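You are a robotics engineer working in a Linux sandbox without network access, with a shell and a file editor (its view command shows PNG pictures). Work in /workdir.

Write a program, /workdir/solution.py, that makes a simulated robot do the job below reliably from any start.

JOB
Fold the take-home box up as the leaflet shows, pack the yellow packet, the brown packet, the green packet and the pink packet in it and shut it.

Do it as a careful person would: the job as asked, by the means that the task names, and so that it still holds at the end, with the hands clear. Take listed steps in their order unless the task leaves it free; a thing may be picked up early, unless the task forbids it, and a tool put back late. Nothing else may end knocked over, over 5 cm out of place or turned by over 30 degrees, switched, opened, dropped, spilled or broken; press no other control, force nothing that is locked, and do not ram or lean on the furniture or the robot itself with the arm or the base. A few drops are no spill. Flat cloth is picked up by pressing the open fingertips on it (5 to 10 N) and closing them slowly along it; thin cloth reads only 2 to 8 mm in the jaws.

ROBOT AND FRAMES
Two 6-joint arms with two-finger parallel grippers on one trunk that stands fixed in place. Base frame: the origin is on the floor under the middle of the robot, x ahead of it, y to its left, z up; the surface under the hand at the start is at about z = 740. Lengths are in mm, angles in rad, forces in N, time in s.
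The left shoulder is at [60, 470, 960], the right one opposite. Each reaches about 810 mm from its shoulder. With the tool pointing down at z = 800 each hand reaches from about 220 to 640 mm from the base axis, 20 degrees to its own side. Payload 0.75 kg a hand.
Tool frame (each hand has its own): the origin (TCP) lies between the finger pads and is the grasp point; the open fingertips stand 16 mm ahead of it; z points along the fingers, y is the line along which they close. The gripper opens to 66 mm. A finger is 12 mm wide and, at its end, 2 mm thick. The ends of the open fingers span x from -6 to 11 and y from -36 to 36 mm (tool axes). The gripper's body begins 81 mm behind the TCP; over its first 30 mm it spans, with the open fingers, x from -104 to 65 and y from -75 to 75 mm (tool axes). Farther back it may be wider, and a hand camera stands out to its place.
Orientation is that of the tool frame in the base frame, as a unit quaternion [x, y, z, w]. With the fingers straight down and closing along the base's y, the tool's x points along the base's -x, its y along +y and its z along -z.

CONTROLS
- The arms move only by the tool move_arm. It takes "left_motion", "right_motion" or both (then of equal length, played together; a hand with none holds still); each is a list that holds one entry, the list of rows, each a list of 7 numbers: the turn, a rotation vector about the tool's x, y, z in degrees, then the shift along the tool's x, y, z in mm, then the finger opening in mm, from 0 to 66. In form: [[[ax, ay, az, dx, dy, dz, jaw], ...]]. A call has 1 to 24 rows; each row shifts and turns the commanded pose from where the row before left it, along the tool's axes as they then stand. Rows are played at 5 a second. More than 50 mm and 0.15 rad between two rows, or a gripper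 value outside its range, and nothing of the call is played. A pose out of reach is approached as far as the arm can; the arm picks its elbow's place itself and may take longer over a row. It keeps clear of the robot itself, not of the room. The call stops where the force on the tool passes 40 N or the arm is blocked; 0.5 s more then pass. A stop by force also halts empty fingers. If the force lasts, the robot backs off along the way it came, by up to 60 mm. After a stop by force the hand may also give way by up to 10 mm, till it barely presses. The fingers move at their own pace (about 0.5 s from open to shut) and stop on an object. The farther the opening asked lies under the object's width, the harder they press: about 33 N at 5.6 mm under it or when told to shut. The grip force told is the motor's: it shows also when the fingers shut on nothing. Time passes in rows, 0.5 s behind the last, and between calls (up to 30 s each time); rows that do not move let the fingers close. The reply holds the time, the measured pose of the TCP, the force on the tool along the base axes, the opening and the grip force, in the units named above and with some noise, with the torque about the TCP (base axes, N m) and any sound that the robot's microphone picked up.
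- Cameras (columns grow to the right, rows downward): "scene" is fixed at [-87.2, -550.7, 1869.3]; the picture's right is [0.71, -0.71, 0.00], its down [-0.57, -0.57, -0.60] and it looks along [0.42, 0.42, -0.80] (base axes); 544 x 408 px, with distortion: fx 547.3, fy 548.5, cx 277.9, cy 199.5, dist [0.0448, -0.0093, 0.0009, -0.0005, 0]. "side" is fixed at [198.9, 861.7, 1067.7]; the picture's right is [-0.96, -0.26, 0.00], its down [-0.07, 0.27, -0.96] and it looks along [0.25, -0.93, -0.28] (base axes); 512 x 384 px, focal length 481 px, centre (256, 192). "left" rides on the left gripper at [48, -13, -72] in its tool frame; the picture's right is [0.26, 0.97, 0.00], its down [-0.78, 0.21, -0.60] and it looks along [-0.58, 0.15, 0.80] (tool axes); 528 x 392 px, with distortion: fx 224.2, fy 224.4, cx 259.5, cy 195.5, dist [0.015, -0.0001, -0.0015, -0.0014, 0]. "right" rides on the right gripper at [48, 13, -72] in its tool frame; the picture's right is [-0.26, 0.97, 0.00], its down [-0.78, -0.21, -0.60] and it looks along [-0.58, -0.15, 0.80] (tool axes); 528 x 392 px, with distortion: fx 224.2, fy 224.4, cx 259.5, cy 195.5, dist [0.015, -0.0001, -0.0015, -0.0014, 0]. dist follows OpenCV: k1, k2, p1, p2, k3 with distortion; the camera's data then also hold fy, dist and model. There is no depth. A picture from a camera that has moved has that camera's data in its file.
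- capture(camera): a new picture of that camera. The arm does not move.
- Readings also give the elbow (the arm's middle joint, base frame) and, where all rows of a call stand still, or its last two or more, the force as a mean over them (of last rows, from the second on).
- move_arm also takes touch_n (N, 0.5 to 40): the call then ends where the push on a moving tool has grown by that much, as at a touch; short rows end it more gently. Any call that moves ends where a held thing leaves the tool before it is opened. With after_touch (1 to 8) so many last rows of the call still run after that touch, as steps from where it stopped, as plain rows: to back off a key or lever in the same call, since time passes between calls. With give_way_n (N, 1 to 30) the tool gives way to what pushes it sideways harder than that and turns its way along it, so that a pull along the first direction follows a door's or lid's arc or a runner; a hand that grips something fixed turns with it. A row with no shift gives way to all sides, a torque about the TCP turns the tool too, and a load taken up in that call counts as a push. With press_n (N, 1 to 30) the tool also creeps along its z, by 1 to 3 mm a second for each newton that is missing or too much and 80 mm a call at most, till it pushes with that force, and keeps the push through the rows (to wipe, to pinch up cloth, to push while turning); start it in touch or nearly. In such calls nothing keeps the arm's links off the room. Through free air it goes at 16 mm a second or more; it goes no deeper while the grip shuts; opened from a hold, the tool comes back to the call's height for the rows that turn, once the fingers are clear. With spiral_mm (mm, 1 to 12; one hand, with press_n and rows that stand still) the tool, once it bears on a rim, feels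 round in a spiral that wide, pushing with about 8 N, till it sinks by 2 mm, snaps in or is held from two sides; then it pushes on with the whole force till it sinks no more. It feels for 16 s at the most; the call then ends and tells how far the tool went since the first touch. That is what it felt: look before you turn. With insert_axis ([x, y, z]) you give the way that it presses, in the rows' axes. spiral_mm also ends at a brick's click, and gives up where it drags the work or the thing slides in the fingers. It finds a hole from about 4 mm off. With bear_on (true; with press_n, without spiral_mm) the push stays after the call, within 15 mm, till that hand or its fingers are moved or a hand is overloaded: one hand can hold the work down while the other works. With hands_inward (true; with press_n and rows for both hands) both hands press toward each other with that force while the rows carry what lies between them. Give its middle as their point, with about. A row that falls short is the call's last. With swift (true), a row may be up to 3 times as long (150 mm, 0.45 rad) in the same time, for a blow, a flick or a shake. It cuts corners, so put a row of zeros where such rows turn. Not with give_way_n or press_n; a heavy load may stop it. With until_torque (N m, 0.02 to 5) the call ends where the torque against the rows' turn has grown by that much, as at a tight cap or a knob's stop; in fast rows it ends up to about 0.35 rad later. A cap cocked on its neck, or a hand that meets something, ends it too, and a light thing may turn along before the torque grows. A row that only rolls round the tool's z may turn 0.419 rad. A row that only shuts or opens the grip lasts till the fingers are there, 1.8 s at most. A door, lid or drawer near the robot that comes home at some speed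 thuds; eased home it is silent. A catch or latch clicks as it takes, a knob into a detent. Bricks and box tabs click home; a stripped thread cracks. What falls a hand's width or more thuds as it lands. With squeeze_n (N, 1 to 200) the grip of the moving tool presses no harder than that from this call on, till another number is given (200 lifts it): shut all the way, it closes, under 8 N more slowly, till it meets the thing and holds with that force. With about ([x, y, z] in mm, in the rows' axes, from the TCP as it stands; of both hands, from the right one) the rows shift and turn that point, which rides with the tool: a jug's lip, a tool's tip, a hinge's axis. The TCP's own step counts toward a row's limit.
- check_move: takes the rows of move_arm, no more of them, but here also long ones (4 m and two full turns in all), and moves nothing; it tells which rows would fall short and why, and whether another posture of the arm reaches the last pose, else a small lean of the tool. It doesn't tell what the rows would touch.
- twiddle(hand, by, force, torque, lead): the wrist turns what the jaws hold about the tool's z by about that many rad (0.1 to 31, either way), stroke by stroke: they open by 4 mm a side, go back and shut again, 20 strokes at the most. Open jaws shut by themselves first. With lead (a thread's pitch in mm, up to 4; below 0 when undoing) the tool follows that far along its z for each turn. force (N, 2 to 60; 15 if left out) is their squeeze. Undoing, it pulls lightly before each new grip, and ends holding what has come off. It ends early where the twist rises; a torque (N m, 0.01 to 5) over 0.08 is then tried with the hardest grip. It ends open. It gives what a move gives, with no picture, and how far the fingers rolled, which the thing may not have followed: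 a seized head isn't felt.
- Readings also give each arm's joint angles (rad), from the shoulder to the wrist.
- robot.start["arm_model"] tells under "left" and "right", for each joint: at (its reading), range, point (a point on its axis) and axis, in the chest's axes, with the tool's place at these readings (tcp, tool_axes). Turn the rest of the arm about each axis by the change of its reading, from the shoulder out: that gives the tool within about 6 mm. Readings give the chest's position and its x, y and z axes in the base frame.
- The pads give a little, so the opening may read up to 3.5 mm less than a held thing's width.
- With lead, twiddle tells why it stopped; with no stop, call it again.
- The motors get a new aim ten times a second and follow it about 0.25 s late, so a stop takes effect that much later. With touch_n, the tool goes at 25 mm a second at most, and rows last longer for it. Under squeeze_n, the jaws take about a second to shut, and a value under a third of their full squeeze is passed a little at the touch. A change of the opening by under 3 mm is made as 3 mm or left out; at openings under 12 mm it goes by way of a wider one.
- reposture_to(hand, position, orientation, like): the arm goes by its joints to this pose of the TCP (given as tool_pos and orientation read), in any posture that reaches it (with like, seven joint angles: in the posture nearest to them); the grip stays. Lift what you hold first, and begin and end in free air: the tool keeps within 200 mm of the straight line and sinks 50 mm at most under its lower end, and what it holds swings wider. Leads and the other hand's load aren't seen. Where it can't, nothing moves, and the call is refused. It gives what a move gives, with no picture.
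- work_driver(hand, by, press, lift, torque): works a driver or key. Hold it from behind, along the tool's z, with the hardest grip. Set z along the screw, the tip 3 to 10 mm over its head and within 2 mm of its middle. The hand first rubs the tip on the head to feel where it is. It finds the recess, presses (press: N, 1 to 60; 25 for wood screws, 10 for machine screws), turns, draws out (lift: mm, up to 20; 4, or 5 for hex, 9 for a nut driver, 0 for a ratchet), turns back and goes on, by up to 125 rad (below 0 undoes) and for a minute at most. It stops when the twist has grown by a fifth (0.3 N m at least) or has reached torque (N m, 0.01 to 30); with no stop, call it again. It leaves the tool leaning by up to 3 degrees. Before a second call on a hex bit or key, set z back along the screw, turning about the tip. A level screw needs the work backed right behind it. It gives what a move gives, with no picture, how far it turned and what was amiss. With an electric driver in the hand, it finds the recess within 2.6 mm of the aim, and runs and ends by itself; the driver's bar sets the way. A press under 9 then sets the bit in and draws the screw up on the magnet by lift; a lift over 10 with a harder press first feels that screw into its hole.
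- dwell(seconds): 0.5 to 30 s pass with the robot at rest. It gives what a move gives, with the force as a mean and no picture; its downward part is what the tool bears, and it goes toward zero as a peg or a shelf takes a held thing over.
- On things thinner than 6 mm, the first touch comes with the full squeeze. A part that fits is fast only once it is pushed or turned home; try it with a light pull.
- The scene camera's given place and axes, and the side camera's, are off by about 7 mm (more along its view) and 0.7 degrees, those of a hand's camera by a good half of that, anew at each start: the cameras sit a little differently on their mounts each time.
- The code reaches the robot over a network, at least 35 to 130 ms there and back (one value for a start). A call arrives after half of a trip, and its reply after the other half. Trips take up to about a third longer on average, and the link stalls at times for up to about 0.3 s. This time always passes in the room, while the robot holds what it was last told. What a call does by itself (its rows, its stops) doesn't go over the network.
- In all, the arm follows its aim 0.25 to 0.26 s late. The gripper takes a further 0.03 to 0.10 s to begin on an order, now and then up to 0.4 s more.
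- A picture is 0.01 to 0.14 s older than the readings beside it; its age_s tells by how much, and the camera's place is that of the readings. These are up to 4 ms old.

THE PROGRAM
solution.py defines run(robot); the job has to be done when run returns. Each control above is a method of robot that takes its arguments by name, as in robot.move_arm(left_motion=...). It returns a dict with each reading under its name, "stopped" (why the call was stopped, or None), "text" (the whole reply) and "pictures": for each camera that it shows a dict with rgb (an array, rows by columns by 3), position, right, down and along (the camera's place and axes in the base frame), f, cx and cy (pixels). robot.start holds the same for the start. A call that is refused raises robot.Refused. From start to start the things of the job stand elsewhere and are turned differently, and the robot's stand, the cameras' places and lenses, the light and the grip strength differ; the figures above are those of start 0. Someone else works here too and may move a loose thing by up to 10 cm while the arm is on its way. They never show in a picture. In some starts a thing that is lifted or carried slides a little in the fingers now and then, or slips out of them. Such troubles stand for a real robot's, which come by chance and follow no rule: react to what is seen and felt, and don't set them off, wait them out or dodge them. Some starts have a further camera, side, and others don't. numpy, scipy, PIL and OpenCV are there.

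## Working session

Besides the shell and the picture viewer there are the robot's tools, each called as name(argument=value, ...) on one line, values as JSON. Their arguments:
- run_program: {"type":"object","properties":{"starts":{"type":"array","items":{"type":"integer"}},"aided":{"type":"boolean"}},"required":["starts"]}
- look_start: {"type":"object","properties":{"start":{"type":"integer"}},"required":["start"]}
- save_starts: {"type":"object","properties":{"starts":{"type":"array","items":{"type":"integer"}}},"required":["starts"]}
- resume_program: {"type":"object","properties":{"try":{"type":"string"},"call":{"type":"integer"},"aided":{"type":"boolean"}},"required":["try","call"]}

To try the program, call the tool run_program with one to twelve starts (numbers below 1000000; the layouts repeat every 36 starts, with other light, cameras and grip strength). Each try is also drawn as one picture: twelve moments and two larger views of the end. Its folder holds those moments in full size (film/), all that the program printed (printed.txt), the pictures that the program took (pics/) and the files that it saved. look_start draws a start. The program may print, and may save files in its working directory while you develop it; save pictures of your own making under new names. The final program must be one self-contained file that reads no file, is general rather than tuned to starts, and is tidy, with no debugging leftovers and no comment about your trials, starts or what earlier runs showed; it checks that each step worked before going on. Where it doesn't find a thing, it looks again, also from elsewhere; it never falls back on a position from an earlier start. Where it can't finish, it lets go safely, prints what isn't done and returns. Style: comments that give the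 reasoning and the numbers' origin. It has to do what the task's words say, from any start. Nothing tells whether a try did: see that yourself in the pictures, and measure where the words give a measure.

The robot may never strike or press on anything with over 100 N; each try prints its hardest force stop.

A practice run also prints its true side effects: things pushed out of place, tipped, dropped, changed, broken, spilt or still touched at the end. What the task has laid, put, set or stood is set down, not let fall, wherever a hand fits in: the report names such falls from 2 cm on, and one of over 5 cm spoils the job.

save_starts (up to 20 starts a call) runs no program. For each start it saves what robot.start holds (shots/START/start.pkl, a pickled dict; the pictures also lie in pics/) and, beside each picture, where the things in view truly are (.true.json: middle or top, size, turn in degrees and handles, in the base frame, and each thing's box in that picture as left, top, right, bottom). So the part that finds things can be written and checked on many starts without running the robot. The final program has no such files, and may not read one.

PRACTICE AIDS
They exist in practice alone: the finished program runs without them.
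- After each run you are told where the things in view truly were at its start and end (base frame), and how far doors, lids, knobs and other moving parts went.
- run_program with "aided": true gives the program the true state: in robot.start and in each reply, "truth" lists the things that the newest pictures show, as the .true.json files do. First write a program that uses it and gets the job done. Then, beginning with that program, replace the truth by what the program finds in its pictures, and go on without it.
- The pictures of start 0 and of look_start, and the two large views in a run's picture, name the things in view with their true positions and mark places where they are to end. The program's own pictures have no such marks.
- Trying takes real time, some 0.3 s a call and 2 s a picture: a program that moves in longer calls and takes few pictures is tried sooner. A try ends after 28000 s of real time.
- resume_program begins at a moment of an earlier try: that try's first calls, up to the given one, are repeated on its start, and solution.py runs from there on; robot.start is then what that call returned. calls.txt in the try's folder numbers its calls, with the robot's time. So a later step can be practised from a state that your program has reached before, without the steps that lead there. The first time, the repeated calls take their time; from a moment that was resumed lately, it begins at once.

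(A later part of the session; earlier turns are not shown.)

run_program(starts=[7209,170,171,172,176,177,178,180], aided=true)

```text
start 7209: the program ran to its end; ended at 1390 s after 801 calls; force stops 0; side effects: roll pack was dropped, not set down; packet was let fall 6 cm into its place; picture: runs/105_start7209/film.png
truly, at the start (base frame, mm): take-home box middle [374.0, 64.0, 741.0], turned 9.0 degrees; packet middle [311.0, -146.0, 754.0], turned -93.0 degrees; take-home box inside top [374.0, 65.0, 743.0], turned 9.0 degrees; packet middle [568.0, -7.0, 752.0], turned -79.0 degrees; packet middle [409.0, -226.0, 752.0], turned -79.0 degrees; packet middle [551.0, -269.0, 752.0], turned -17.0 degrees; take-home box left side middle [263.0, 45.0, 741.0], turned to 0.0 degrees (shut 90.0, open 0.0); take-home box inner wall middle [400.0, -92.0, 741.0], turned to 0.0 degrees (shut 90.0, open 0.0); take-home box left front ear middle [281.0, -64.0, 741.0], turned to -0.0 degrees (shut 90.0, open 0.0); take-home box wall top middle [396.0, -68.0, 741.0], turned to 0.0 degrees (shut 90.0, open 0.0); take-home box left back ear middle [246.0, 151.0, 741.0], turned to 0.0 degrees (shut 90.0, open 0.0); take-home box front wall middle [392.0, -43.0, 741.0], turned to -0.0 degrees (shut 90.0, open 0.0); take-home box back wall middle [357.0, 171.0, 741.0], turned to 0.0 degrees (shut 90.0, open 0.0); take-home box right side middle [486.0, 82.0, 741.0], turned to -0.0 degrees (shut 90.0, open 0.0); take-home box right front ear middle [504.0, -27.0, 741.0], turned to -0.0 degrees (shut 90.0, open 0.0); take-home box left lid wing middle [237.0, 258.0, 741.0], turned to 0.0 degrees (shut 90.0, open 0.0)
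truly, at the end (base frame, mm): take-home box middle [362.0, -92.0, 741.0], turned 7.0 degrees; packet middle [439.0, -81.0, 758.0], turned -83.0 degrees; take-home box inside top [362.0, -90.0, 743.0], turned 7.0 degrees; packet middle [594.0, -122.0, 752.0], turned -135.0 degrees; packet middle [407.0, -227.0, 752.0], turned -164.0 degrees; packet middle [551.0, -269.0, 752.0], turned -17.0 degrees; take-home box lid flap middle [332.0, 151.0, 888.0], turned to 57.5 degrees (shut 90.0, open 0.0); take-home box wall top middle [372.0, -175.0, 785.0], turned to 88.0 degrees (shut 90.0, open 0.0); take-home box front wall middle [372.0, -178.0, 763.0], turned to 89.3 degrees (shut 90.0, open 0.0); take-home box right front ear middle [436.0, -167.0, 763.0], turned to 89.5 degrees (shut 90.0, open 0.0); take-home box inner wall middle [372.0, -171.0, 764.0], turned to 91.0 degrees (shut 90.0, open 0.0); take-home box left front ear middle [308.0, -182.0, 763.0], turned to 89.5 degrees (shut 90.0, open 0.0); take-home box right side middle [453.0, -81.0, 763.0], turned to 89.7 degrees (shut 90.0, open 0.0); take-home box right lid wing middle [426.0, 94.0, 833.0], turned to 93.6 degrees (shut 90.0, open 0.0); take-home box lid middle [339.0, 91.0, 818.0], turned to 5.5 degrees (shut 90.0, open 0.0); take-home box left side middle [271.0, -103.0, 763.0], turned to 89.7 degrees (shut 90.0, open 0.0)
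truly, parts that move: take-home box left side turns from 90 (shut) to 0 (open) degrees: 0 at the start, 0 to 155.9 on the way, 89.7 at the end; take-home box inner wall turns from 90 (shut) to 0 (open) degrees: 0 at the start, 0 to 109 on the way, 91 at the end; take-home box left front ear turns from 90 (shut) to 0 (open) degrees: -0 at the start, -62.8 to 150.1 on the way, 89.5 at the end; take-home box wall top turns from 90 (shut) to 0 (open) degrees: 0 at the start, 0 to 98.3 on the way, 88 at the end; take-home box left back ear turns from 90 (shut) to 0 (open) degrees: 0 at the start, -62.7 to 151.2 on the way, 85.6 at the end; take-home box front wall turns from 90 (shut) to 0 (open) degrees: -0 at the start, -0 to 90.7 on the way, 89.3 at the end; take-home box back wall turns from 90 (shut) to 0 (open) degrees: 0 at the start, -0.7 to 90.6 on the way, 34.6 at the end; take-home box right side turns from 90 (shut) to 0 (open) degrees: -0 at the start, -0 to 161.1 on the way, 89.7 at the end
Trouble when trying to pack the yellow packet: the yellow packet is not in the hand
Trouble when trying to pack the yellow packet: the yellow packet is not in the hand
Trouble when trying to pack the yellow packet: the box doesn't show clearly
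Trouble when trying to pack the yellow packet: the box doesn't show clearly
Trouble when trying to pack the yellow packet: the box doesn't show clearly
Trouble when trying to pack the yellow packet: the box doesn't show clearly
Trouble when trying to pack the yellow packet: the box doesn't show clearly
Trouble when trying to pack the yellow packet: the box doesn't show clearly
Trouble when trying to pack the yellow packet: the box doesn't show clearly
Trouble when trying to pack the yellow packet: the box doesn't show clearly
Giving up: could not find the yellow packet again. Not done: pack the yellow packet, pack the brown packet, pack the green packet, pack the pink packet, shut the box.
calls 801 t1390 steps 52 last: find the yellow packet again | T[362 -92 6] ns=90 nfe=90 nbe=86 fs=90 ffe=90 fbe=85 fw=89 wt=88 iw=91 bw=35 l=6 nwg=89 fwg=94 fl=58

start 170: the program ran to its end; ended at 1487 s after 843 calls; force stops 0; side effects: none; picture: runs/105_start170/film.png
truly, at the start (base frame, mm): take-home box middle [354.0, 75.0, 741.0], turned 5.0 degrees; packet middle [329.0, -146.0, 754.0], turned -90.0 degrees; take-home box inside top [353.0, 77.0, 743.0], turned 5.0 degrees; packet middle [383.0, -188.0, 752.0], turned -91.0 degrees; packet middle [438.0, -243.0, 752.0], turned 90.0 degrees; packet middle [558.0, -193.0, 752.0], turned -85.0 degrees; take-home box front wall middle [364.0, -33.0, 741.0], turned to -0.0 degrees (shut 90.0, open 0.0); take-home box left side middle [241.0, 64.0, 741.0], turned to 0.0 degrees (shut 90.0, open 0.0); take-home box wall top middle [366.0, -58.0, 741.0], turned to -0.0 degrees (shut 90.0, open 0.0); take-home box right side middle [466.0, 85.0, 741.0], turned to 0.0 degrees (shut 90.0, open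 0.0); take-home box back wall middle [344.0, 183.0, 741.0], turned to -0.0 degrees (shut 90.0, open 0.0); take-home box left front ear middle [251.0, -45.0, 741.0], turned to -0.0 degrees (shut 90.0, open 0.0); take-home box inner wall middle [368.0, -82.0, 741.0], turned to -0.0 degrees (shut 90.0, open 0.0); take-home box right front ear middle [476.0, -25.0, 741.0], turned to -0.0 degrees (shut 90.0, open 0.0); take-home box left back ear middle [231.0, 172.0, 741.0], turned to 0.0 degrees (shut 90.0, open 0.0); take-home box right back ear middle [456.0, 192.0, 741.0], turned to 0.0 degrees (shut 90.0, open 0.0)
truly, at the end (base frame, mm): take-home box middle [382.0, -84.0, 741.0], turned 0.0 degrees; packet middle [442.0, -74.0, 755.0], turned -90.0 degrees; take-home box inside top [382.0, -82.0, 743.0], turned 0.0 degrees; packet middle [397.0, -77.0, 755.0], turned -92.0 degrees; packet middle [364.0, -77.0, 755.0], turned 90.0 degrees; packet middle [325.0, -81.0, 758.0], turned -91.0 degrees; take-home box wall top middle [383.0, -167.0, 785.0], turned to 89.8 degrees (shut 90.0, open 0.0); take-home box front wall middle [383.0, -170.0, 763.0], turned to 89.3 degrees (shut 90.0, open 0.0); take-home box right front ear middle [447.0, -167.0, 763.0], turned to 89.6 degrees (shut 90.0, open 0.0); take-home box inner wall middle [383.0, -163.0, 763.0], turned to 89.3 degrees (shut 90.0, open 0.0); take-home box lid flap middle [383.0, -159.0, 761.0], turned to 84.4 degrees (shut 90.0, open 0.0); take-home box left front ear middle [318.0, -167.0, 763.0], turned to 89.5 degrees (shut 90.0, open 0.0); take-home box lid middle [382.0, -76.0, 781.0], turned to 95.1 degrees (shut 90.0, open 0.0); take-home box right side middle [474.0, -83.0, 763.0], turned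 to 90.8 degrees (shut 90.0, open 0.0); take-home box right lid wing middle [468.0, -78.0, 765.0], turned to 93.5 degrees (shut 90.0, open 0.0); take-home box left side middle [291.0, -84.0, 763.0], turned to 89.6 degrees (shut 90.0, open 0.0)
truly, parts that move: take-home box front wall turns from 90 (shut) to 0 (open) degrees: -0 at the start, -0 to 90.6 on the way, 89.3 at the end; take-home box left side turns from 90 (shut) to 0 (open) degrees: 0 at the start, 0 to 158.8 on the way, 89.6 at the end; take-home box wall top turns from 90 (shut) to 0 (open) degrees: -0 at the start, -0 to 98.4 on the way, 89.8 at the end; take-home box right side turns from 90 (shut) to 0 (open) degrees: 0 at the start, 0 to 160.9 on the way, 90.8 at the end; take-home box back wall turns from 90 (shut) to 0 (open) degrees: -0 at the start, -1.1 to 90.6 on the way, 87.2 at the end; take-home box left front ear turns from 90 (shut) to 0 (open) degrees: -0 at the start, -72.1 to 149.9 on the way, 89.5 at the end; take-home box inner wall turns from 90 (shut) to 0 (open) degrees: -0 at the start, -0 to 109.4 on the way, 89.3 at the end; take-home box right front ear turns from 90 (shut) to 0 (open) degrees: -0 at the start, -78.8 to 148.6 on the way, 89.6 at the end
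Trouble when trying to pack the yellow packet: the yellow packet is not in the hand
Trouble when trying to pack the yellow packet: the yellow packet is not in the hand
Trouble when trying to pack the brown packet: the brown packet is not in the hand
Trouble when trying to pack the brown packet: the brown packet is not in the hand
Trouble when trying to pack the green packet: the green packet is not in the hand
Trouble when trying to pack the green packet: the green packet is not in the hand
Trouble when trying to pack the pink packet: the pink packet is not in the hand
Trouble when trying to pack the pink packet: the pink packet is not in the hand
The box is folded, packed and shut.
calls 843 t1487 steps 60 last: None | T[382 -84 0] ns=90 nfe=90 nbe=89 fs=91 ffe=90 fbe=89 fw=89 wt=90 iw=89 bw=87 l=95 nwg=92 fwg=94 fl=84

start 171: the program ran to its end; ended at 1527 s after 884 calls; force stops 0; side effects: none; picture: runs/105_start171/film.png
truly, at the start (base frame, mm): take-home box middle [489.0, 206.0, 741.0], turned 20.0 degrees; packet middle [340.0, -56.0, 752.0], turned -127.0 degrees; take-home box inside top [489.0, 207.0, 743.0], turned 20.0 degrees; packet middle [432.0, -177.0, 752.0], turned -83.0 degrees; packet middle [520.0, -98.0, 752.0], turned -85.0 degrees; packet middle [640.0, -99.0, 752.0], turned -164.0 degrees; take-home box left side middle [383.0, 166.0, 741.0], turned to 0.0 degrees (shut 90.0, open 0.0); take-home box left back ear middle [346.0, 267.0, 741.0], turned to 0.0 degrees (shut 90.0, open 0.0); take-home box back wall middle [452.0, 307.0, 741.0], turned to -0.0 degrees (shut 90.0, open 0.0); take-home box left front ear middle [422.0, 63.0, 741.0], turned to -0.0 degrees (shut 90.0, open 0.0); take-home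 box front wall middle [527.0, 104.0, 741.0], turned to -0.0 degrees (shut 90.0, open 0.0); take-home box left lid wing middle [318.0, 371.0, 741.0], turned to 0.0 degrees (shut 90.0, open 0.0); take-home box wall top middle [536.0, 81.0, 741.0], turned to -0.0 degrees (shut 90.0, open 0.0); take-home box lid middle [416.0, 404.0, 741.0], turned to 0.0 degrees (shut 90.0, open 0.0); take-home box right side middle [596.0, 245.0, 741.0], turned to 0.0 degrees (shut 90.0, open 0.0); take-home box inner wall middle [544.0, 58.0, 741.0], turned to 0.0 degrees (shut 90.0, open 0.0)
truly, at the end (base frame, mm): take-home box middle [394.0, -87.0, 741.0], turned 1.0 degrees; packet middle [452.0, -81.0, 755.0], turned 92.0 degrees; take-home box inside top [394.0, -85.0, 743.0], turned 1.0 degrees; packet middle [414.0, -70.0, 755.0], turned 91.0 degrees; packet middle [374.0, -72.0, 755.0], turned -90.0 degrees; packet middle [337.0, -81.0, 755.0], turned -89.0 degrees; take-home box wall top middle [396.0, -171.0, 785.0], turned to 88.9 degrees (shut 90.0, open 0.0); take-home box front wall middle [396.0, -174.0, 763.0], turned to 89.3 degrees (shut 90.0, open 0.0); take-home box inner wall middle [396.0, -167.0, 764.0], turned to 90.2 degrees (shut 90.0, open 0.0); take-home box right front ear middle [460.0, -169.0, 763.0], turned to 89.5 degrees (shut 90.0, open 0.0); take-home box lid flap middle [396.0, -162.0, 761.0], turned to 84.3 degrees (shut 90.0, open 0.0); take-home box left front ear middle [331.0, -172.0, 763.0], turned to 89.5 degrees (shut 90.0, open 0.0); take-home box lid middle [394.0, -80.0, 781.0], turned to 95.1 degrees (shut 90.0, open 0.0); take-home box right side middle [486.0, -85.0, 763.0], turned to 89.6 degrees (shut 90.0, open 0.0); take-home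 box right lid wing middle [481.0, -80.0, 765.0], turned to 89.7 degrees (shut 90.0, open 0.0); take-home box left side middle [302.0, -89.0, 763.0], turned to 89.7 degrees (shut 90.0, open 0.0)
truly, parts that move: take-home box left side turns from 90 (shut) to 0 (open) degrees: 0 at the start, 0 to 158.9 on the way, 89.7 at the end; take-home box left back ear turns from 90 (shut) to 0 (open) degrees: 0 at the start, -72.5 to 150.1 on the way, 89.3 at the end; take-home box back wall turns from 90 (shut) to 0 (open) degrees: -0 at the start, -1 to 90.6 on the way, 87.2 at the end; take-home box left front ear turns from 90 (shut) to 0 (open) degrees: -0 at the start, -72.5 to 150.3 on the way, 89.5 at the end; take-home box front wall turns from 90 (shut) to 0 (open) degrees: -0 at the start, -0 to 90.6 on the way, 89.3 at the end; take-home box left lid wing turns from 90 (shut) to 0 (open) degrees: 0 at the start, 0 to 158.9 on the way, 90.1 at the end; take-home box wall top turns from 90 (shut) to 0 (open) degrees: -0 at the start, -0 to 98.4 on the way, 88.9 at the end; take-home box lid turns from 90 (shut) to 0 (open) degrees: 0 at the start, -0.6 to 95.1 on the way, 95.1 at the end
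Trouble when trying to pack the yellow packet: the yellow packet is not in the hand
Trouble when trying to pack the yellow packet: the yellow packet is not in the hand
Trouble when trying to pack the brown packet: the brown packet is not in the hand
Trouble when trying to pack the brown packet: the brown packet is not in the hand
Trouble when trying to pack the green packet: the green packet is not in the hand
Trouble when trying to pack the green packet: the green packet is not in the hand
Trouble when trying to pack the pink packet: the pink packet is not in the hand
Trouble when trying to pack the pink packet: the pink packet is not in the hand
The box is folded, packed and shut.
calls 884 t1527 steps 62 last: None | T[394 -87 1] ns=90 nfe=90 nbe=89 fs=90 ffe=90 fbe=89 fw=89 wt=89 iw=90 bw=87 l=95 nwg=90 fwg=90 fl=84

start 172: the program ran to its end; ended at 1400 s after 840 calls; force stops 0; side effects: roll pack was dropped, not set down; packet was let fall 6 cm into its place; picture: runs/105_start172/film.png
truly, at the start (base frame, mm): take-home box middle [422.0, 109.0, 741.0], turned 16.0 degrees; packet middle [342.0, -274.0, 752.0], turned -63.0 degrees; take-home box inside top [422.0, 111.0, 743.0], turned 16.0 degrees; packet middle [443.0, -288.0, 752.0], turned -92.0 degrees; packet middle [520.0, -201.0, 752.0], turned -77.0 degrees; packet middle [680.0, -226.0, 752.0], turned 30.0 degrees; take-home box left side middle [313.0, 78.0, 741.0], turned to 0.0 degrees (shut 90.0, open 0.0); take-home box left front ear middle [344.0, -28.0, 741.0], turned to -0.0 degrees (shut 90.0, open 0.0); take-home box front wall middle [452.0, 5.0, 741.0], turned to -0.0 degrees (shut 90.0, open 0.0); take-home box wall top middle [458.0, -19.0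, 741.0], turned to -0.0 degrees (shut 90.0, open 0.0); take-home box inner wall middle [465.0, -43.0, 741.0], turned to 0.0 degrees (shut 90.0, open 0.0); take-home box left back ear middle [285.0, 182.0, 741.0], turned to 0.0 degrees (shut 90.0, open 0.0); take-home box back wall middle [393.0, 213.0, 741.0], turned to -0.0 degrees (shut 90.0, open 0.0); take-home box right side middle [531.0, 140.0, 741.0], turned to 0.0 degrees (shut 90.0, open 0.0); take-home box right front ear middle [561.0, 34.0, 741.0], turned to -0.0 degrees (shut 90.0, open 0.0); take-home box right back ear middle [502.0, 243.0, 741.0], turned to 0.0 degrees (shut 90.0, open 0.0)
truly, at the end (base frame, mm): take-home box middle [396.0, -84.0, 741.0], turned 1.0 degrees; packet middle [456.0, -77.0, 755.0], turned -87.0 degrees; take-home box inside top [396.0, -82.0, 743.0], turned 1.0 degrees; packet middle [407.0, -77.0, 755.0], turned -90.0 degrees; packet middle [379.0, -77.0, 758.0], turned -90.0 degrees; packet middle [338.0, -75.0, 755.0], turned -90.0 degrees; take-home box wall top middle [397.0, -167.0, 785.0], turned to 87.6 degrees (shut 90.0, open 0.0); take-home box front wall middle [397.0, -170.0, 763.0], turned to 89.3 degrees (shut 90.0, open 0.0); take-home box inner wall middle [397.0, -163.0, 764.0], turned to 91.5 degrees (shut 90.0, open 0.0); take-home box right front ear middle [461.0, -166.0, 763.0], turned to 89.5 degrees (shut 90.0, open 0.0); take-home box lid flap middle [397.0, -159.0, 761.0], turned to 84.5 degrees (shut 90.0, open 0.0); take-home box left front ear middle [333.0, -168.0, 763.0], turned to 89.5 degrees (shut 90.0, open 0.0); take-home box lid middle [396.0, -76.0, 781.0], turned to 95.1 degrees (shut 90.0, open 0.0); take-home box right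 side middle [488.0, -83.0, 763.0], turned to 89.9 degrees (shut 90.0, open 0.0); take-home box right lid wing middle [483.0, -78.0, 765.0], turned to 90.9 degrees (shut 90.0, open 0.0); take-home box left side middle [305.0, -84.0, 763.0], turned to 89.6 degrees (shut 90.0, open 0.0)
truly, parts that move: take-home box left side turns from 90 (shut) to 0 (open) degrees: 0 at the start, 0 to 158.9 on the way, 89.6 at the end; take-home box left front ear turns from 90 (shut) to 0 (open) degrees: -0 at the start, -72.5 to 150 on the way, 89.5 at the end; take-home box front wall turns from 90 (shut) to 0 (open) degrees: -0 at the start, -0.1 to 90.7 on the way, 89.3 at the end; take-home box wall top turns from 90 (shut) to 0 (open) degrees: -0 at the start, -0 to 98.5 on the way, 87.6 at the end; take-home box inner wall turns from 90 (shut) to 0 (open) degrees: 0 at the start, 0 to 109 on the way, 91.5 at the end; take-home box left back ear turns from 90 (shut) to 0 (open) degrees: 0 at the start, -72.5 to 150.6 on the way, 89.3 at the end; take-home box back wall turns from 90 (shut) to 0 (open) degrees: -0 at the start, -1.1 to 90.6 on the way, 87.2 at the end; take-home box right side turns from 90 (shut) to 0 (open) degrees: 0 at the start, 0 to 160.8 on the way, 89.9 at the end
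Trouble when trying to pack the yellow packet: the yellow packet is not in the hand
Trouble when trying to pack the yellow packet: the yellow packet is not in the hand
Trouble when trying to pack the brown packet: the brown packet is not in the hand
Trouble when trying to pack the brown packet: the brown packet is not in the hand
Trouble when trying to pack the green packet: the green packet is not in the hand
Trouble when trying to pack the green packet: the green packet is not in the hand
Trouble when trying to pack the pink packet: the pink packet is not in the hand
Trouble when trying to pack the pink packet: the pink packet is not in the hand
The box is folded, packed and shut.
calls 840 t1400 steps 59 last: None | T[396 -84 0] ns=90 nfe=90 nbe=89 fs=90 ffe=90 fbe=89 fw=89 wt=88 iw=92 bw=87 l=95 nwg=90 fwg=91 fl=84

start 176: the program ran to its end; ended at 1048 s after 620 calls; force stops 1, the hardest at 40 N; side effects: roll pack on the floor; roll pack was dropped, not set down; picture: runs/105_start176/film.png
truly, at the start (base frame, mm): take-home box middle [367.0, 197.0, 741.0], turned 22.0 degrees; packet middle [335.0, -88.0, 752.0], turned -88.0 degrees; take-home box inside top [366.0, 199.0, 743.0], turned 22.0 degrees; packet middle [395.0, -83.0, 752.0], turned 93.0 degrees; packet middle [476.0, -86.0, 752.0], turned 120.0 degrees; packet middle [586.0, -87.0, 752.0], turned 70.0 degrees; take-home box front wall middle [407.0, 96.0, 741.0], turned to -0.0 degrees (shut 90.0, open 0.0); take-home box right side middle [472.0, 239.0, 741.0], turned to 0.0 degrees (shut 90.0, open 0.0); take-home box back wall middle [327.0, 298.0, 741.0], turned to -0.0 degrees (shut 90.0, open 0.0); take-home box left side middle [262.0, 155.0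, 741.0], turned to 0.0 degrees (shut 90.0, open 0.0); take-home box wall top middle [417.0, 73.0, 741.0], turned to -0.0 degrees (shut 90.0, open 0.0); take-home box right front ear middle [513.0, 136.0, 741.0], turned to -0.0 degrees (shut 90.0, open 0.0); take-home box inner wall middle [426.0, 51.0, 741.0], turned to 0.0 degrees (shut 90.0, open 0.0); take-home box right back ear middle [432.0, 339.0, 741.0], turned to 0.0 degrees (shut 90.0, open 0.0); take-home box left front ear middle [303.0, 53.0, 741.0], turned to -0.0 degrees (shut 90.0, open 0.0); take-home box left back ear middle [222.0, 255.0, 741.0], turned to 0.0 degrees (shut 90.0, open 0.0)
truly, at the end (base frame, mm): take-home box middle [385.0, -76.0, 741.0], turned 2.0 degrees; packet middle [806.0, -775.0, 12.0], turned 92.0 degrees; take-home box inside top [385.0, -75.0, 743.0], turned 2.0 degrees; packet middle [268.0, -201.0, 752.0], turned 179.0 degrees; packet middle [629.0, -172.0, 752.0], turned 29.0 degrees; packet middle [592.0, -118.0, 752.0], turned 44.0 degrees; take-home box lid flap middle [375.0, 156.0, 900.0], turned to 57.0 degrees (shut 90.0, open 0.0); take-home box wall top middle [389.0, -160.0, 785.0], turned to 88.9 degrees (shut 90.0, open 0.0); take-home box front wall middle [389.0, -163.0, 763.0], turned to 89.3 degrees (shut 90.0, open 0.0); take-home box inner wall middle [389.0, -156.0, 764.0], turned to 90.1 degrees (shut 90.0, open 0.0); take-home box right front ear middle [453.0, -157.0, 763.0], turned to 89.5 degrees (shut 90.0, open 0.0); take-home box left front ear middle [324.0, -162.0, 763.0], turned to 89.5 degrees (shut 90.0, open 0.0); take-home box lid middle [378.0, 102.0, 826.0], turned to 6.7 degrees (shut 90.0, open 0.0); take-home box left lid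 wing middle [292.0, 89.0, 839.0], turned to 91.6 degrees (shut 90.0, open 0.0); take-home box right lid wing middle [464.0, 96.0, 839.0], turned to 93.7 degrees (shut 90.0, open 0.0); take-home box right side middle [477.0, -72.0, 763.0], turned to 89.8 degrees (shut 90.0, open 0.0)
truly, parts that move: take-home box front wall turns from 90 (shut) to 0 (open) degrees: -0 at the start, -0 to 90.6 on the way, 89.3 at the end; take-home box right side turns from 90 (shut) to 0 (open) degrees: 0 at the start, 0 to 160.9 on the way, 89.8 at the end; take-home box back wall turns from 90 (shut) to 0 (open) degrees: -0 at the start, -1.1 to 90.6 on the way, 38.1 at the end; take-home box left side turns from 90 (shut) to 0 (open) degrees: 0 at the start, 0 to 158.7 on the way, 89.7 at the end; take-home box wall top turns from 90 (shut) to 0 (open) degrees: -0 at the start, -0 to 98 on the way, 88.9 at the end; take-home box right front ear turns from 90 (shut) to 0 (open) degrees: -0 at the start, -78.8 to 149.4 on the way, 89.5 at the end; take-home box inner wall turns from 90 (shut) to 0 (open) degrees: 0 at the start, 0 to 110 on the way, 90.1 at the end; take-home box right back ear turns from 90 (shut) to 0 (open) degrees: 0 at the start, -78.8 to 148.5 on the way, 85.2 at the end
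Trouble when trying to move the green packet aside: stopped in row 3 (right hand): the held thing left the tool; the commanded pose is now the measured one
Trouble when trying to slide the blank into reach: stopped in row 3 (left hand): the force on the tool passed its limit at 40 N (the readings are from after the stop); the commanded pose is now the measured one
Trouble when trying to pack the yellow packet: the yellow packet is not in the hand
Giving up: the yellow packet wasn't found. Not done: pack the yellow packet, pack the brown packet, pack the green packet, pack the pink packet, shut the box.
calls 620 t1048 steps 39 last: find the yellow packet again | T[385 -76 3] ns=90 nfe=90 nbe=86 fs=90 ffe=90 fbe=85 fw=89 wt=89 iw=90 bw=38 l=7 nwg=92 fwg=94 fl=57

start 177: the program ran to its end; ended at 1057 s after 570 calls; force stops 0; side effects: roll pack was dropped, not set down; packet was let fall 8 cm into its place; picture: runs/105_start177/film.png
truly, at the start (base frame, mm): take-home box middle [395.0, 68.0, 741.0], turned 7.0 degrees; packet middle [289.0, -234.0, 752.0], turned -115.0 degrees; take-home box inside top [394.0, 70.0, 743.0], turned 7.0 degrees; packet middle [375.0, -189.0, 752.0], turned -92.0 degrees; packet middle [619.0, -105.0, 752.0], turned 82.0 degrees; packet middle [458.0, -209.0, 752.0], turned 71.0 degrees; take-home box left side middle [282.0, 55.0, 741.0], turned to 0.0 degrees (shut 90.0, open 0.0); take-home box back wall middle [382.0, 176.0, 741.0], turned to -0.0 degrees (shut 90.0, open 0.0); take-home box left back ear middle [270.0, 162.0, 741.0], turned to 0.0 degrees (shut 90.0, open 0.0); take-home box front wall middle [407.0, -39.0, 741.0], turned to -0.0 degrees (shut 90.0, open 0.0); take-home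 box left front ear middle [295.0, -54.0, 741.0], turned to -0.0 degrees (shut 90.0, open 0.0); take-home box right side middle [507.0, 81.0, 741.0], turned to 0.0 degrees (shut 90.0, open 0.0); take-home box lid middle [370.0, 278.0, 741.0], turned to 0.0 degrees (shut 90.0, open 0.0); take-home box right back ear middle [494.0, 188.0, 741.0], turned to 0.0 degrees (shut 90.0, open 0.0); take-home box left lid wing middle [267.0, 269.0, 741.0], turned to 0.0 degrees (shut 90.0, open 0.0); take-home box inner wall middle [413.0, -88.0, 741.0], turned to 0.0 degrees (shut 90.0, open 0.0)
truly, at the end (base frame, mm): take-home box middle [365.0, -166.0, 759.0], turned 159.0 degrees; packet middle [460.0, -54.0, 752.0], turned -16.0 degrees; take-home box inside top [364.0, -167.0, 761.0], turned 159.0 degrees; packet middle [412.0, -277.0, 752.0], turned -28.0 degrees; packet middle [619.0, -105.0, 752.0], turned 82.0 degrees; packet middle [495.0, -228.0, 752.0], turned -16.0 degrees; take-home box left lid wing middle [364.0, -360.0, 860.0], turned to 92.2 degrees (shut 90.0, open 0.0); take-home box left back ear middle [392.0, -267.0, 793.0], turned to 85.4 degrees (shut 90.0, open 0.0); take-home box lid middle [285.0, -338.0, 829.0], turned to 4.6 degrees (shut 90.0, open 0.0); take-home box left side middle [445.0, -196.0, 798.0], turned to 89.8 degrees (shut 90.0, open 0.0); take-home box lid flap middle [250.0, -394.0, 893.0], turned to 53.9 degrees (shut 90.0, open 0.0); take-home box back wall middle [325.0, -263.0, 770.0], turned to 31.7 degrees (shut 90.0, open 0.0); take-home box right lid wing middle [205.0, -299.0, 827.0], turned to 89.6 degrees (shut 90.0, open 0.0); take-home box left front ear middle [449.0, -109.0, 793.0], turned to 89.5 degrees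 (shut 90.0, open 0.0); take-home box right back ear middle [269.0, -221.0, 767.0], turned to 84.4 degrees (shut 90.0, open 0.0); take-home box wall top middle [386.0, -85.0, 802.0], turned to 86.0 degrees (shut 90.0, open 0.0)
truly, parts that move: take-home box left side turns from 90 (shut) to 0 (open) degrees: 0 at the start, 0 to 159.1 on the way, 89.8 at the end; take-home box back wall turns from 90 (shut) to 0 (open) degrees: -0 at the start, -0.9 to 90.6 on the way, 31.7 at the end; take-home box left back ear turns from 90 (shut) to 0 (open) degrees: 0 at the start, -73.1 to 150.8 on the way, 85.4 at the end; take-home box front wall turns from 90 (shut) to 0 (open) degrees: -0 at the start, -0 to 90.6 on the way, 89.3 at the end; take-home box left front ear turns from 90 (shut) to 0 (open) degrees: -0 at the start, -73.1 to 149.7 on the way, 89.5 at the end; take-home box right side turns from 90 (shut) to 0 (open) degrees: 0 at the start, 0 to 160.4 on the way, 89.9 at the end; take-home box lid turns from 90 (shut) to 0 (open) degrees: 0 at the start, -0.2 to 25.1 on the way, 4.6 at the end; take-home box right back ear turns from 90 (shut) to 0 (open) degrees: 0 at the start, -77.5 to 148.3 on the way, 84.4 at the end
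Trouble when trying to pack the yellow packet: the yellow packet is not in the hand
Trouble when trying to pack the yellow packet: the yellow packet is not in the hand
Trouble when trying to pack the yellow packet: stopped in row 13 (right hand): the arm was blocked (hand on something outside); the commanded pose is now the measured one
While withdrawing: the yellow packet is not in the hand
While looking again: the box doesn't show clearly
While looking again: the box doesn't show clearly
While looking again: the box doesn't show clearly
Giving up: the box wasn't found again. Not done: pack the yellow packet, pack the brown packet, pack the green packet, pack the pink packet, shut the box.
calls 570 t1057 steps 36 last: pack the yellow packet | T[365 -166 159]/11 ns=90 nfe=90 nbe=85 fs=90 ffe=90 fbe=84 fw=89 wt=86 iw=93 bw=32 l=5 nwg=92 fwg=90 fl=54

start 178: the program ran to its end; ended at 1407 s after 834 calls; force stops 0; side effects: none; picture: runs/105_start178/film.png
truly, at the start (base frame, mm): take-home box middle [447.0, 12.0, 742.0], turned -1.0 degrees; packet middle [335.0, -294.0, 752.0], turned -53.0 degrees; take-home box inside top [447.0, 14.0, 743.0], turned -1.0 degrees; packet middle [433.0, -256.0, 752.0], turned -93.0 degrees; packet middle [491.0, -272.0, 752.0], turned -89.0 degrees; packet middle [638.0, -228.0, 752.0], turned -172.0 degrees; take-home box left side middle [334.0, 15.0, 742.0], turned to -0.0 degrees (shut 90.0, open 0.0); take-home box left back ear middle [337.0, 123.0, 742.0], turned to 0.0 degrees (shut 90.0, open 0.0); take-home box left front ear middle [331.0, -95.0, 742.0], turned to -0.0 degrees (shut 90.0, open 0.0); take-home box back wall middle [449.0, 120.0, 742.0], turned to -0.1 degrees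 (shut 90.0, open 0.0); take-home box front wall middle [444.0, -96.0, 742.0], turned to -0.0 degrees (shut 90.0, open 0.0); take-home box wall top middle [444.0, -121.0, 742.0], turned to 0.0 degrees (shut 90.0, open 0.0); take-home box left lid wing middle [349.0, 229.0, 741.0], turned to 0.0 degrees (shut 90.0, open 0.0); take-home box inner wall middle [443.0, -145.0, 742.0], turned to 0.0 degrees (shut 90.0, open 0.0); take-home box lid middle [452.0, 223.0, 741.0], turned to 0.1 degrees (shut 90.0, open 0.0); take-home box right side middle [560.0, 9.0, 742.0], turned to -0.0 degrees (shut 90.0, open 0.0)
truly, at the end (base frame, mm): take-home box middle [395.0, -76.0, 741.0], turned 0.0 degrees; packet middle [462.0, -74.0, 755.0], turned -92.0 degrees; take-home box inside top [395.0, -74.0, 743.0], turned 0.0 degrees; packet middle [415.0, -73.0, 758.0], turned -91.0 degrees; packet middle [378.0, -71.0, 755.0], turned -91.0 degrees; packet middle [338.0, -68.0, 755.0], turned 88.0 degrees; take-home box wall top middle [394.0, -159.0, 785.0], turned to 83.3 degrees (shut 90.0, open 0.0); take-home box front wall middle [394.0, -162.0, 763.0], turned to 89.4 degrees (shut 90.0, open 0.0); take-home box inner wall middle [394.0, -155.0, 764.0], turned to 95.8 degrees (shut 90.0, open 0.0); take-home box right front ear middle [459.0, -159.0, 763.0], turned to 89.5 degrees (shut 90.0, open 0.0); take-home box lid flap middle [394.0, -151.0, 761.0], turned to 84.4 degrees (shut 90.0, open 0.0); take-home box left front ear middle [330.0, -159.0, 763.0], turned to 89.5 degrees (shut 90.0, open 0.0); take-home box lid middle [395.0, -68.0, 781.0], turned to 95.1 degrees (shut 90.0, open 0.0); take-home box right side middle [486.0, -76.0, 763.0], turned to 89.7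 degrees (shut 90.0, open 0.0); take-home box right lid wing middle [481.0, -71.0, 765.0], turned to 92.3 degrees (shut 90.0, open 0.0); take-home box left side middle [303.0, -75.0, 763.0], turned to 89.8 degrees (shut 90.0, open 0.0)
truly, parts that move: take-home box left side turns from 90 (shut) to 0 (open) degrees: -0 at the start, -0 to 158.7 on the way, 89.8 at the end; take-home box left back ear turns from 90 (shut) to 0 (open) degrees: 0 at the start, -72 to 150.7 on the way, 89.3 at the end; take-home box left front ear turns from 90 (shut) to 0 (open) degrees: -0 at the start, -72 to 148.6 on the way, 89.5 at the end; take-home box back wall turns from 90 (shut) to 0 (open) degrees: -0.1 at the start, -1.2 to 90.6 on the way, 87.2 at the end; take-home box front wall turns from 90 (shut) to 0 (open) degrees: -0 at the start, -0.1 to 90.7 on the way, 89.4 at the end; take-home box wall top turns from 90 (shut) to 0 (open) degrees: 0 at the start, 0 to 98.1 on the way, 83.3 at the end; take-home box left lid wing turns from 90 (shut) to 0 (open) degrees: 0 at the start, 0 to 158.4 on the way, 88.5 at the end; take-home box inner wall turns from 90 (shut) to 0 (open) degrees: 0 at the start, 0 to 109.2 on the way, 95.8 at the end
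Trouble when trying to pack the yellow packet: the yellow packet is not in the hand
Trouble when trying to pack the yellow packet: the yellow packet is not in the hand
Trouble when trying to pack the brown packet: the brown packet is not in the hand
Trouble when trying to pack the brown packet: the brown packet is not in the hand
Trouble when trying to pack the green packet: the green packet is not in the hand
Trouble when trying to pack the green packet: the green packet is not in the hand
Trouble when trying to pack the pink packet: the pink packet is not in the hand
Trouble when trying to pack the pink packet: the pink packet is not in the hand
The box is folded, packed and shut.
calls 834 t1407 steps 59 last: None | T[395 -76 -0] ns=90 nfe=90 nbe=89 fs=90 ffe=90 fbe=89 fw=89 wt=83 iw=96 bw=87 l=95 nwg=88 fwg=92 fl=84

start 180: the program ran to its end; ended at 1922 s after 1087 calls; force stops 0; side effects: none; picture: runs/105_start180/film.png
truly, at the start (base frame, mm): take-home box middle [434.0, 80.0, 741.0], turned -3.0 degrees; packet middle [293.0, -255.0, 752.0], turned -106.0 degrees; take-home box inside top [434.0, 82.0, 743.0], turned -3.0 degrees; packet middle [472.0, -328.0, 752.0], turned 8.0 degrees; packet middle [619.0, -212.0, 752.0], turned -97.0 degrees; packet middle [507.0, -196.0, 752.0], turned -46.0 degrees; take-home box left side middle [321.0, 86.0, 741.0], turned to 0.0 degrees (shut 90.0, open 0.0); take-home box left front ear middle [316.0, -25.0, 741.0], turned to -0.0 degrees (shut 90.0, open 0.0); take-home box front wall middle [429.0, -28.0, 741.0], turned to -0.0 degrees (shut 90.0, open 0.0); take-home box wall top middle [428.0, -53.0, 741.0], turned to -0.0 degrees (shut 90.0, open 0.0); take-home box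 inner wall middle [427.0, -77.0, 741.0], turned to 0.0 degrees (shut 90.0, open 0.0); take-home box left back ear middle [327.0, 193.0, 741.0], turned to 0.0 degrees (shut 90.0, open 0.0); take-home box back wall middle [439.0, 188.0, 741.0], turned to -0.0 degrees (shut 90.0, open 0.0); take-home box right side middle [547.0, 75.0, 741.0], turned to 0.0 degrees (shut 90.0, open 0.0); take-home box right front ear middle [542.0, -35.0, 741.0], turned to -0.0 degrees (shut 90.0, open 0.0); take-home box right back ear middle [552.0, 182.0, 741.0], turned to 0.0 degrees (shut 90.0, open 0.0)
truly, at the end (base frame, mm): take-home box middle [391.0, -54.0, 741.0], turned -3.0 degrees; packet middle [451.0, -59.0, 755.0], turned -93.0 degrees; take-home box inside top [391.0, -52.0, 743.0], turned -3.0 degrees; packet middle [417.0, -43.0, 755.0], turned 90.0 degrees; packet middle [375.0, -37.0, 755.0], turned 101.0 degrees; packet middle [367.0, -116.0, 762.0], turned -3.0 degrees; take-home box lid flap middle [405.0, 189.0, 891.0], turned to 52.6 degrees (shut 90.0, open 0.0); take-home box wall top middle [386.0, -137.0, 785.0], turned to 87.8 degrees (shut 90.0, open 0.0); take-home box front wall middle [386.0, -140.0, 763.0], turned to 89.3 degrees (shut 90.0, open 0.0); take-home box right front ear middle [451.0, -141.0, 763.0], turned to 89.5 degrees (shut 90.0, open 0.0); take-home box inner wall middle [387.0, -133.0, 764.0], turned to 91.3 degrees (shut 90.0, open 0.0); take-home box left lid wing middle [314.0, 126.0, 834.0], turned to 90.7 degrees (shut 90.0, open 0.0); take-home box left front ear middle [322.0, -133.0, 763.0], turned to 89.5 degrees (shut 90.0, open 0.0); take-home box lid middle [401.0, 129.0, 820.0], turned to 6.1 degrees (shut 90.0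, open 0.0); take-home box right lid wing middle [487.0, 116.0, 834.0], turned to 91.6 degrees (shut 90.0, open 0.0); take-home box right side middle [483.0, -59.0, 763.0], turned to 89.8 degrees (shut 90.0, open 0.0)
truly, parts that move: take-home box left side turns from 90 (shut) to 0 (open) degrees: 0 at the start, 0 to 158.2 on the way, 89.8 at the end; take-home box left front ear turns from 90 (shut) to 0 (open) degrees: -0 at the start, -70.4 to 150 on the way, 89.5 at the end; take-home box front wall turns from 90 (shut) to 0 (open) degrees: -0 at the start, -0 to 90.6 on the way, 89.3 at the end; take-home box wall top turns from 90 (shut) to 0 (open) degrees: -0 at the start, -0.1 to 98.5 on the way, 87.8 at the end; take-home box inner wall turns from 90 (shut) to 0 (open) degrees: 0 at the start, 0 to 110.5 on the way, 91.3 at the end; take-home box left back ear turns from 90 (shut) to 0 (open) degrees: 0 at the start, -70.3 to 150 on the way, 85 at the end; take-home box back wall turns from 90 (shut) to 0 (open) degrees: -0 at the start, -0.8 to 90.6 on the way, 35 at the end; take-home box right side turns from 90 (shut) to 0 (open) degrees: 0 at the start, 0 to 161.2 on the way, 89.8 at the end
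Trouble when trying to pack the yellow packet: the yellow packet is not in the hand
Trouble when trying to pack the yellow packet: the yellow packet doesn't keep still
Trouble when trying to pack the yellow packet: the yellow packet is not in the hand
Trouble when trying to pack the yellow packet: the yellow packet is not in the hand
Trouble when trying to pack the brown packet: the brown packet is not in the hand
Trouble when trying to pack the brown packet: the brown packet doesn't keep still
Trouble when trying to pack the brown packet: the brown packet doesn't keep still
Trouble when trying to pack the brown packet: the brown packet is not in the hand
Trouble when trying to pack the green packet: the green packet is not in the hand
Trouble when trying to pack the green packet: the green packet is not in the hand
Trouble when trying to pack the pink packet: the pink packet is not in the hand
Trouble when trying to pack the pink packet: the pink packet is not in the hand
Trouble when trying to pack the pink packet: the pink packet is not in the hand
Trouble when trying to pack the pink packet: the pink packet is not in the hand
Trouble when trying to pack the pink packet: the pink packet is not in the hand
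Trouble when trying to pack the pink packet: the pink packet is not in the hand
Trouble when trying to pack the pink packet: the pink packet is not in the hand
Trouble when trying to pack the pink packet: the pink packet is not in the hand
Trouble when trying to pack the pink packet: the pink packet is not in the hand
Trouble when trying to pack the pink packet: the pink packet is not in the hand
Giving up: could not find the pink packet again. Not done: pack the pink packet, shut the box.
calls 1087 t1922 steps 73 last: find the pink packet again | T[391 -54 -3] ns=90 nfe=90 nbe=85 fs=90 ffe=90 fbe=85 fw=89 wt=88 iw=91 bw=35 l=6 nwg=91 fwg=92 fl=53
```

```bash
cd /workdir && for r in runs/105_*; do echo $r; grep -E "FALLEN|DROP" $r/log.txt | cut -c3-150 | sed 's/FALLEN //; s/cpu[0-9.]* //' | awk '/DROP/{printf "%s %s %s | ", $3,$4,$5; next}{print}'; done
```

```text
runs/105_start170
[37 -86 31] | 502 yellow 6 [419 -122 -82 25 -28] 0.91 uv [35 -42] err[0 -2 -1 -0] lift26 tilt28
[30 -122 34] | 537 yellow 6 [289 -290 -49 0 0] 0.93 uv [-97 -208] err[-1 -1 0 -0] lift0 tilt180
[29 -98 18] | 588 brown 6 [411 -209 -60 23 29] 0.82 uv [24 -127] err[0 -1 -1 1] lift24 tilt30
[47 -8 -8] | 615 brown 6 [409 -66 -95 0 0] 0.87 uv [23 16] err[1 -1 -3 0] lift3 tilt0
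[12 -113 -17] | 680 green 6 [428 -268 36 0 0] 0.99 uv [40 -187] err[0 -1 0 -1] lift0 tilt180
[3 -97 5] | 708 green 6 [414 -241 84 0 0] 0.97 uv [26 -160] err[-0 -0 0 0] lift0 tilt0
[37 -133 8] | 759 pink 6 [491 -249 -70 0 0] 0.88 uv [103 -168] err[2 -5 -3 0] lift3 tilt98
[48 -7 -10] | 786 pink 6 [420 -87 -90 19 -2] 0.95 uv [34 -6] err[-1 3 -3 0] lift22 tilt140
runs/105_start171
[-12 -124 25] | 550 yellow 6 [384 -217 -27 0 0] 1.00 uv [-12 -134] err[1 1 0 -0] lift0 tilt0
[47 -66 -6] | 577 yellow 6 [444 -135 -93 28 -33] 0.94 uv [50 -53] err[-0 0 -2 0] lift30 tilt33
[10 -94 -1] | 627 brown 6 [412 -248 -89 0 0] 0.90 uv [11 -165] err[-0 2 0 0] lift0 tilt0
[-6 -31 -8] | 654 brown 6 [394 -116 -88 23 -26] 0.89 uv [-3 -32] err[-1 1 -1 0] lift24 tilt25
[26 -127 -33] | 705 green 6 [433 -230 20 0 0] 0.97 uv [33 -147] err[-0 1 0 -0] lift0 tilt0
[53 -80 15] | 734 green 6 [453 -147 -58 41 -18] 0.96 uv [58 -65] err[-2 2 -0 0] lift41 tilt22
[55 -77 -19] | 800 pink 6 [450 -149 72 42 16] 0.99 uv [55 -67] err[-1 2 0 -0] lift42 tilt18
[-22 -99 33] | 827 pink 6 [342 -258 -43 0 0] 0.96 uv [-58 -172] err[-0 1 0 -0] lift0 tilt180
runs/105_start172
[20 -128 -15] | 508 yellow 6 [420 -212 73 21 -28] 0.97 uv [16 -134] err[3 2 -2 0] lift23 tilt28
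[-8 -5 -4] | 537 yellow 6 [400 -87 -90 0 0] 0.89 uv [-2 -8] err[3 4 -3 0] lift3 tilt0
[-15 -100 6] | 588 brown 6 [407 -244 -89 0 0] 0.93 uv [1 -165] err[3 4 0 1] lift0 tilt180
[32 -62 20] | 615 brown 6 [441 -119 -60 23 -26] 0.91 uv [37 -41] err[3 4 -3 0] lift26 tilt151
[-28 -47 17] | 664 green 6 [374 -119 -71 26 -27] 0.96 uv [-28 -39] err[2 3 -0 0] lift26 tilt28
[-4 -11 25] | 691 green 6 [349 -89 -82 0 0] 0.77 uv [-52 -8] err[0 4 -7 1] lift7 tilt117
[54 -60 7] | 758 pink 6 [458 -135 -76 41 -13] 0.97 uv [55 -56] err[1 3 1 2] lift40 tilt15
[58 -17 7] | 783 pink 5 [438 -86 -87 22 0] 0.99 uv [36 -6] err[1 4 -0 1] lift22 tilt1
runs/105_start176
68 green 5 [482 -79 -70 0 0] 0.96 uv [-2 -303] err[4 6 0 0] lift0 tilt0
[10 -133 16] | 597 yellow 6 [508 -37 -97 36 -4] 0.00 uv [120 25] err[-84 81 36 39] lift0 tilt0
runs/105_start177
[50 -68 19] | 501 yellow 6 [434 -124 -61 25 -27] 0.89 uv [49 -46] err[6 6 -2 0] lift27 tilt31
[4 -131 -31] | 538 yellow 6 [356 -184 5 0 0] 0.88 uv [-29 -104] err[11 8 -3 0] lift3 tilt98
runs/105_start178
[-4 -133 -31] | 483 yellow 6 [377 -215 39 0 0] 0.92 uv [-18 -135] err[1 2 -4 0] lift4 tilt57
[59 -21 -28] | 510 yellow 6 [409 -75 63 0 0] 0.88 uv [17 -1] err[-2 1 -3 1] lift3 tilt180
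[31 -42 -6] | 561 brown 6 [419 -108 -86 23 -26] 0.88 uv [25 -34] err[-2 0 -2 -0] lift25 tilt26
[60 -30 4] | 588 brown 6 [386 -86 -60 0 0] 0.41 uv [-8 -11] err[-4 3 -6 2] lift6 tilt98
[-2 -121 27] | 670 green 6 [377 -211 -27 0 0] 0.97 uv [-18 -135] err[-2 0 -3 0] lift3 tilt45
[-26 -117 -14] | 697 green 6 [455 -255 73 0 0] 0.97 uv [60 -181] err[-2 0 0 0] lift0 tilt0
[62 -100 16] | 750 pink 6 [451 -199 -63 24 28] 0.98 uv [56 -124] err[-3 1 -1 1] lift25 tilt31
[23 -35 -30] | 777 pink 6 [421 -108 62 35 11] 0.99 uv [26 -34] err[-3 1 -1 1] lift36 tilt13
runs/105_start180
[-27 -77 13] | 492 yellow 6 [362 -133 -67 25 -28] 0.85 uv [-22 -46] err[-2 -4 -2 -2] lift27 tilt30
545 yellow 6 [345 -97 -66 0 0] 0.84 uv [-39 -9] err[-3 -4 -3 -0] lift3 tilt0
[17 -100 -9] | 572 yellow 6 [375 -250 76 0 0] 0.95 uv [-8 -161] err[-3 -4 0 -0] lift0 tilt180
[-8 -57 -19] | 624 brown 6 [377 -130 67 26 28] 0.89 uv [-8 -42] err[-2 -4 -1 0] lift27 tilt29
[-23 -127 -21] | 722 brown 6 [414 -224 59 20 -23] 0.94 uv [30 -136] err[-2 -4 -2 -0] lift22 tilt151
[52 -94 25] | 773 green 6 [422 -224 90 22 -27] 0.98 uv [37 -135] err[-3 -3 -0 0] lift22 tilt27
[21 -90 -20] | 802 green 6 [417 -226 40 0 0] 0.92 uv [32 -137] err[-2 -2 -3 1] lift3 tilt45
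[57 -137 -7] | 852 pink 6 [395 -251 81 0 0] 0.99 uv [10 -164] err[-3 -3 0 -0] lift0 tilt180
[-11 -61 30] | 881 pink 6 [354 -146 -22 33 -27] 0.88 uv [-31 -58] err[-1 -5 5 1] lift28 tilt148
911 pink 6 [364 -145 -3 38 -17] 0.77 uv [-22 -62] err[7 -4 10 -1] lift28 tilt150
937 pink 6 [367 -147 -0 31 -7] 0.83 uv [-20 -62] err[4 -2 10 -0] lift21 tilt159
963 pink 6 [366 -141 -1 29 -4] 0.86 uv [-20 -61] err[3 -2 10 0] lift19 tilt160
989 pink 6 [367 -135 -1 25 -0] 0.88 uv [-20 -59] err[1 -2 11 1] lift14 tilt145
1016 pink 6 [364 -129 -1 23 2] 0.88 uv [-21 -59] err[-1 -1 10 1] lift13 tilt144
1041 pink 6 [365 -123 -2 23 3] 0.87 uv [-21 -59] err[-2 -1 11 1] lift12 tilt144
1068 pink 6 [367 -119 -5 33 -8] 0.55 uv [-19 -62] err[-0 -3 23 -2] lift10 tilt133
runs/105_start7209
[24 -42 -31] | 513 yellow 6 [407 -119 50 24 23] 0.88 uv [24 -37] err[-4 -4 -1 -1] lift25 tilt29
[36 -15 3] | 542 yellow 6 [457 -79 -89 0 0] 0.82 uv [74 3] err[-3 -2 -7 -1] lift7 tilt120
574 yellow 5 [456 -75 -88 0 0] 0.66 uv [80 9] err[-2 3 -6 0] lift6 tilt82
606 yellow 5 [454 -81 -87 0 0] 0.70 uv [78 4] err[-2 -2 -6 0] lift6 tilt82
638 yellow 5 [450 -81 -87 0 0] 0.67 uv [78 5] err[-2 -0 -6 0] lift6 tilt82
672 yellow 6 [446 -82 -86 0 0] 0.69 uv [78 3] err[-2 -2 -6 0] lift6 tilt82
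706 yellow 6 [444 -83 -85 0 0] 0.71 uv [78 1] err[-1 -4 -6 0] lift6 tilt82
740 yellow 6 [442 -81 -84 0 0] 0.73 uv [79 2] err[-1 -4 -6 0] lift6 tilt82
774 yellow 6 [439 -83 -84 0 0] 0.71 uv [78 2] err[-1 -3 -6 0] lift6 tilt82
```

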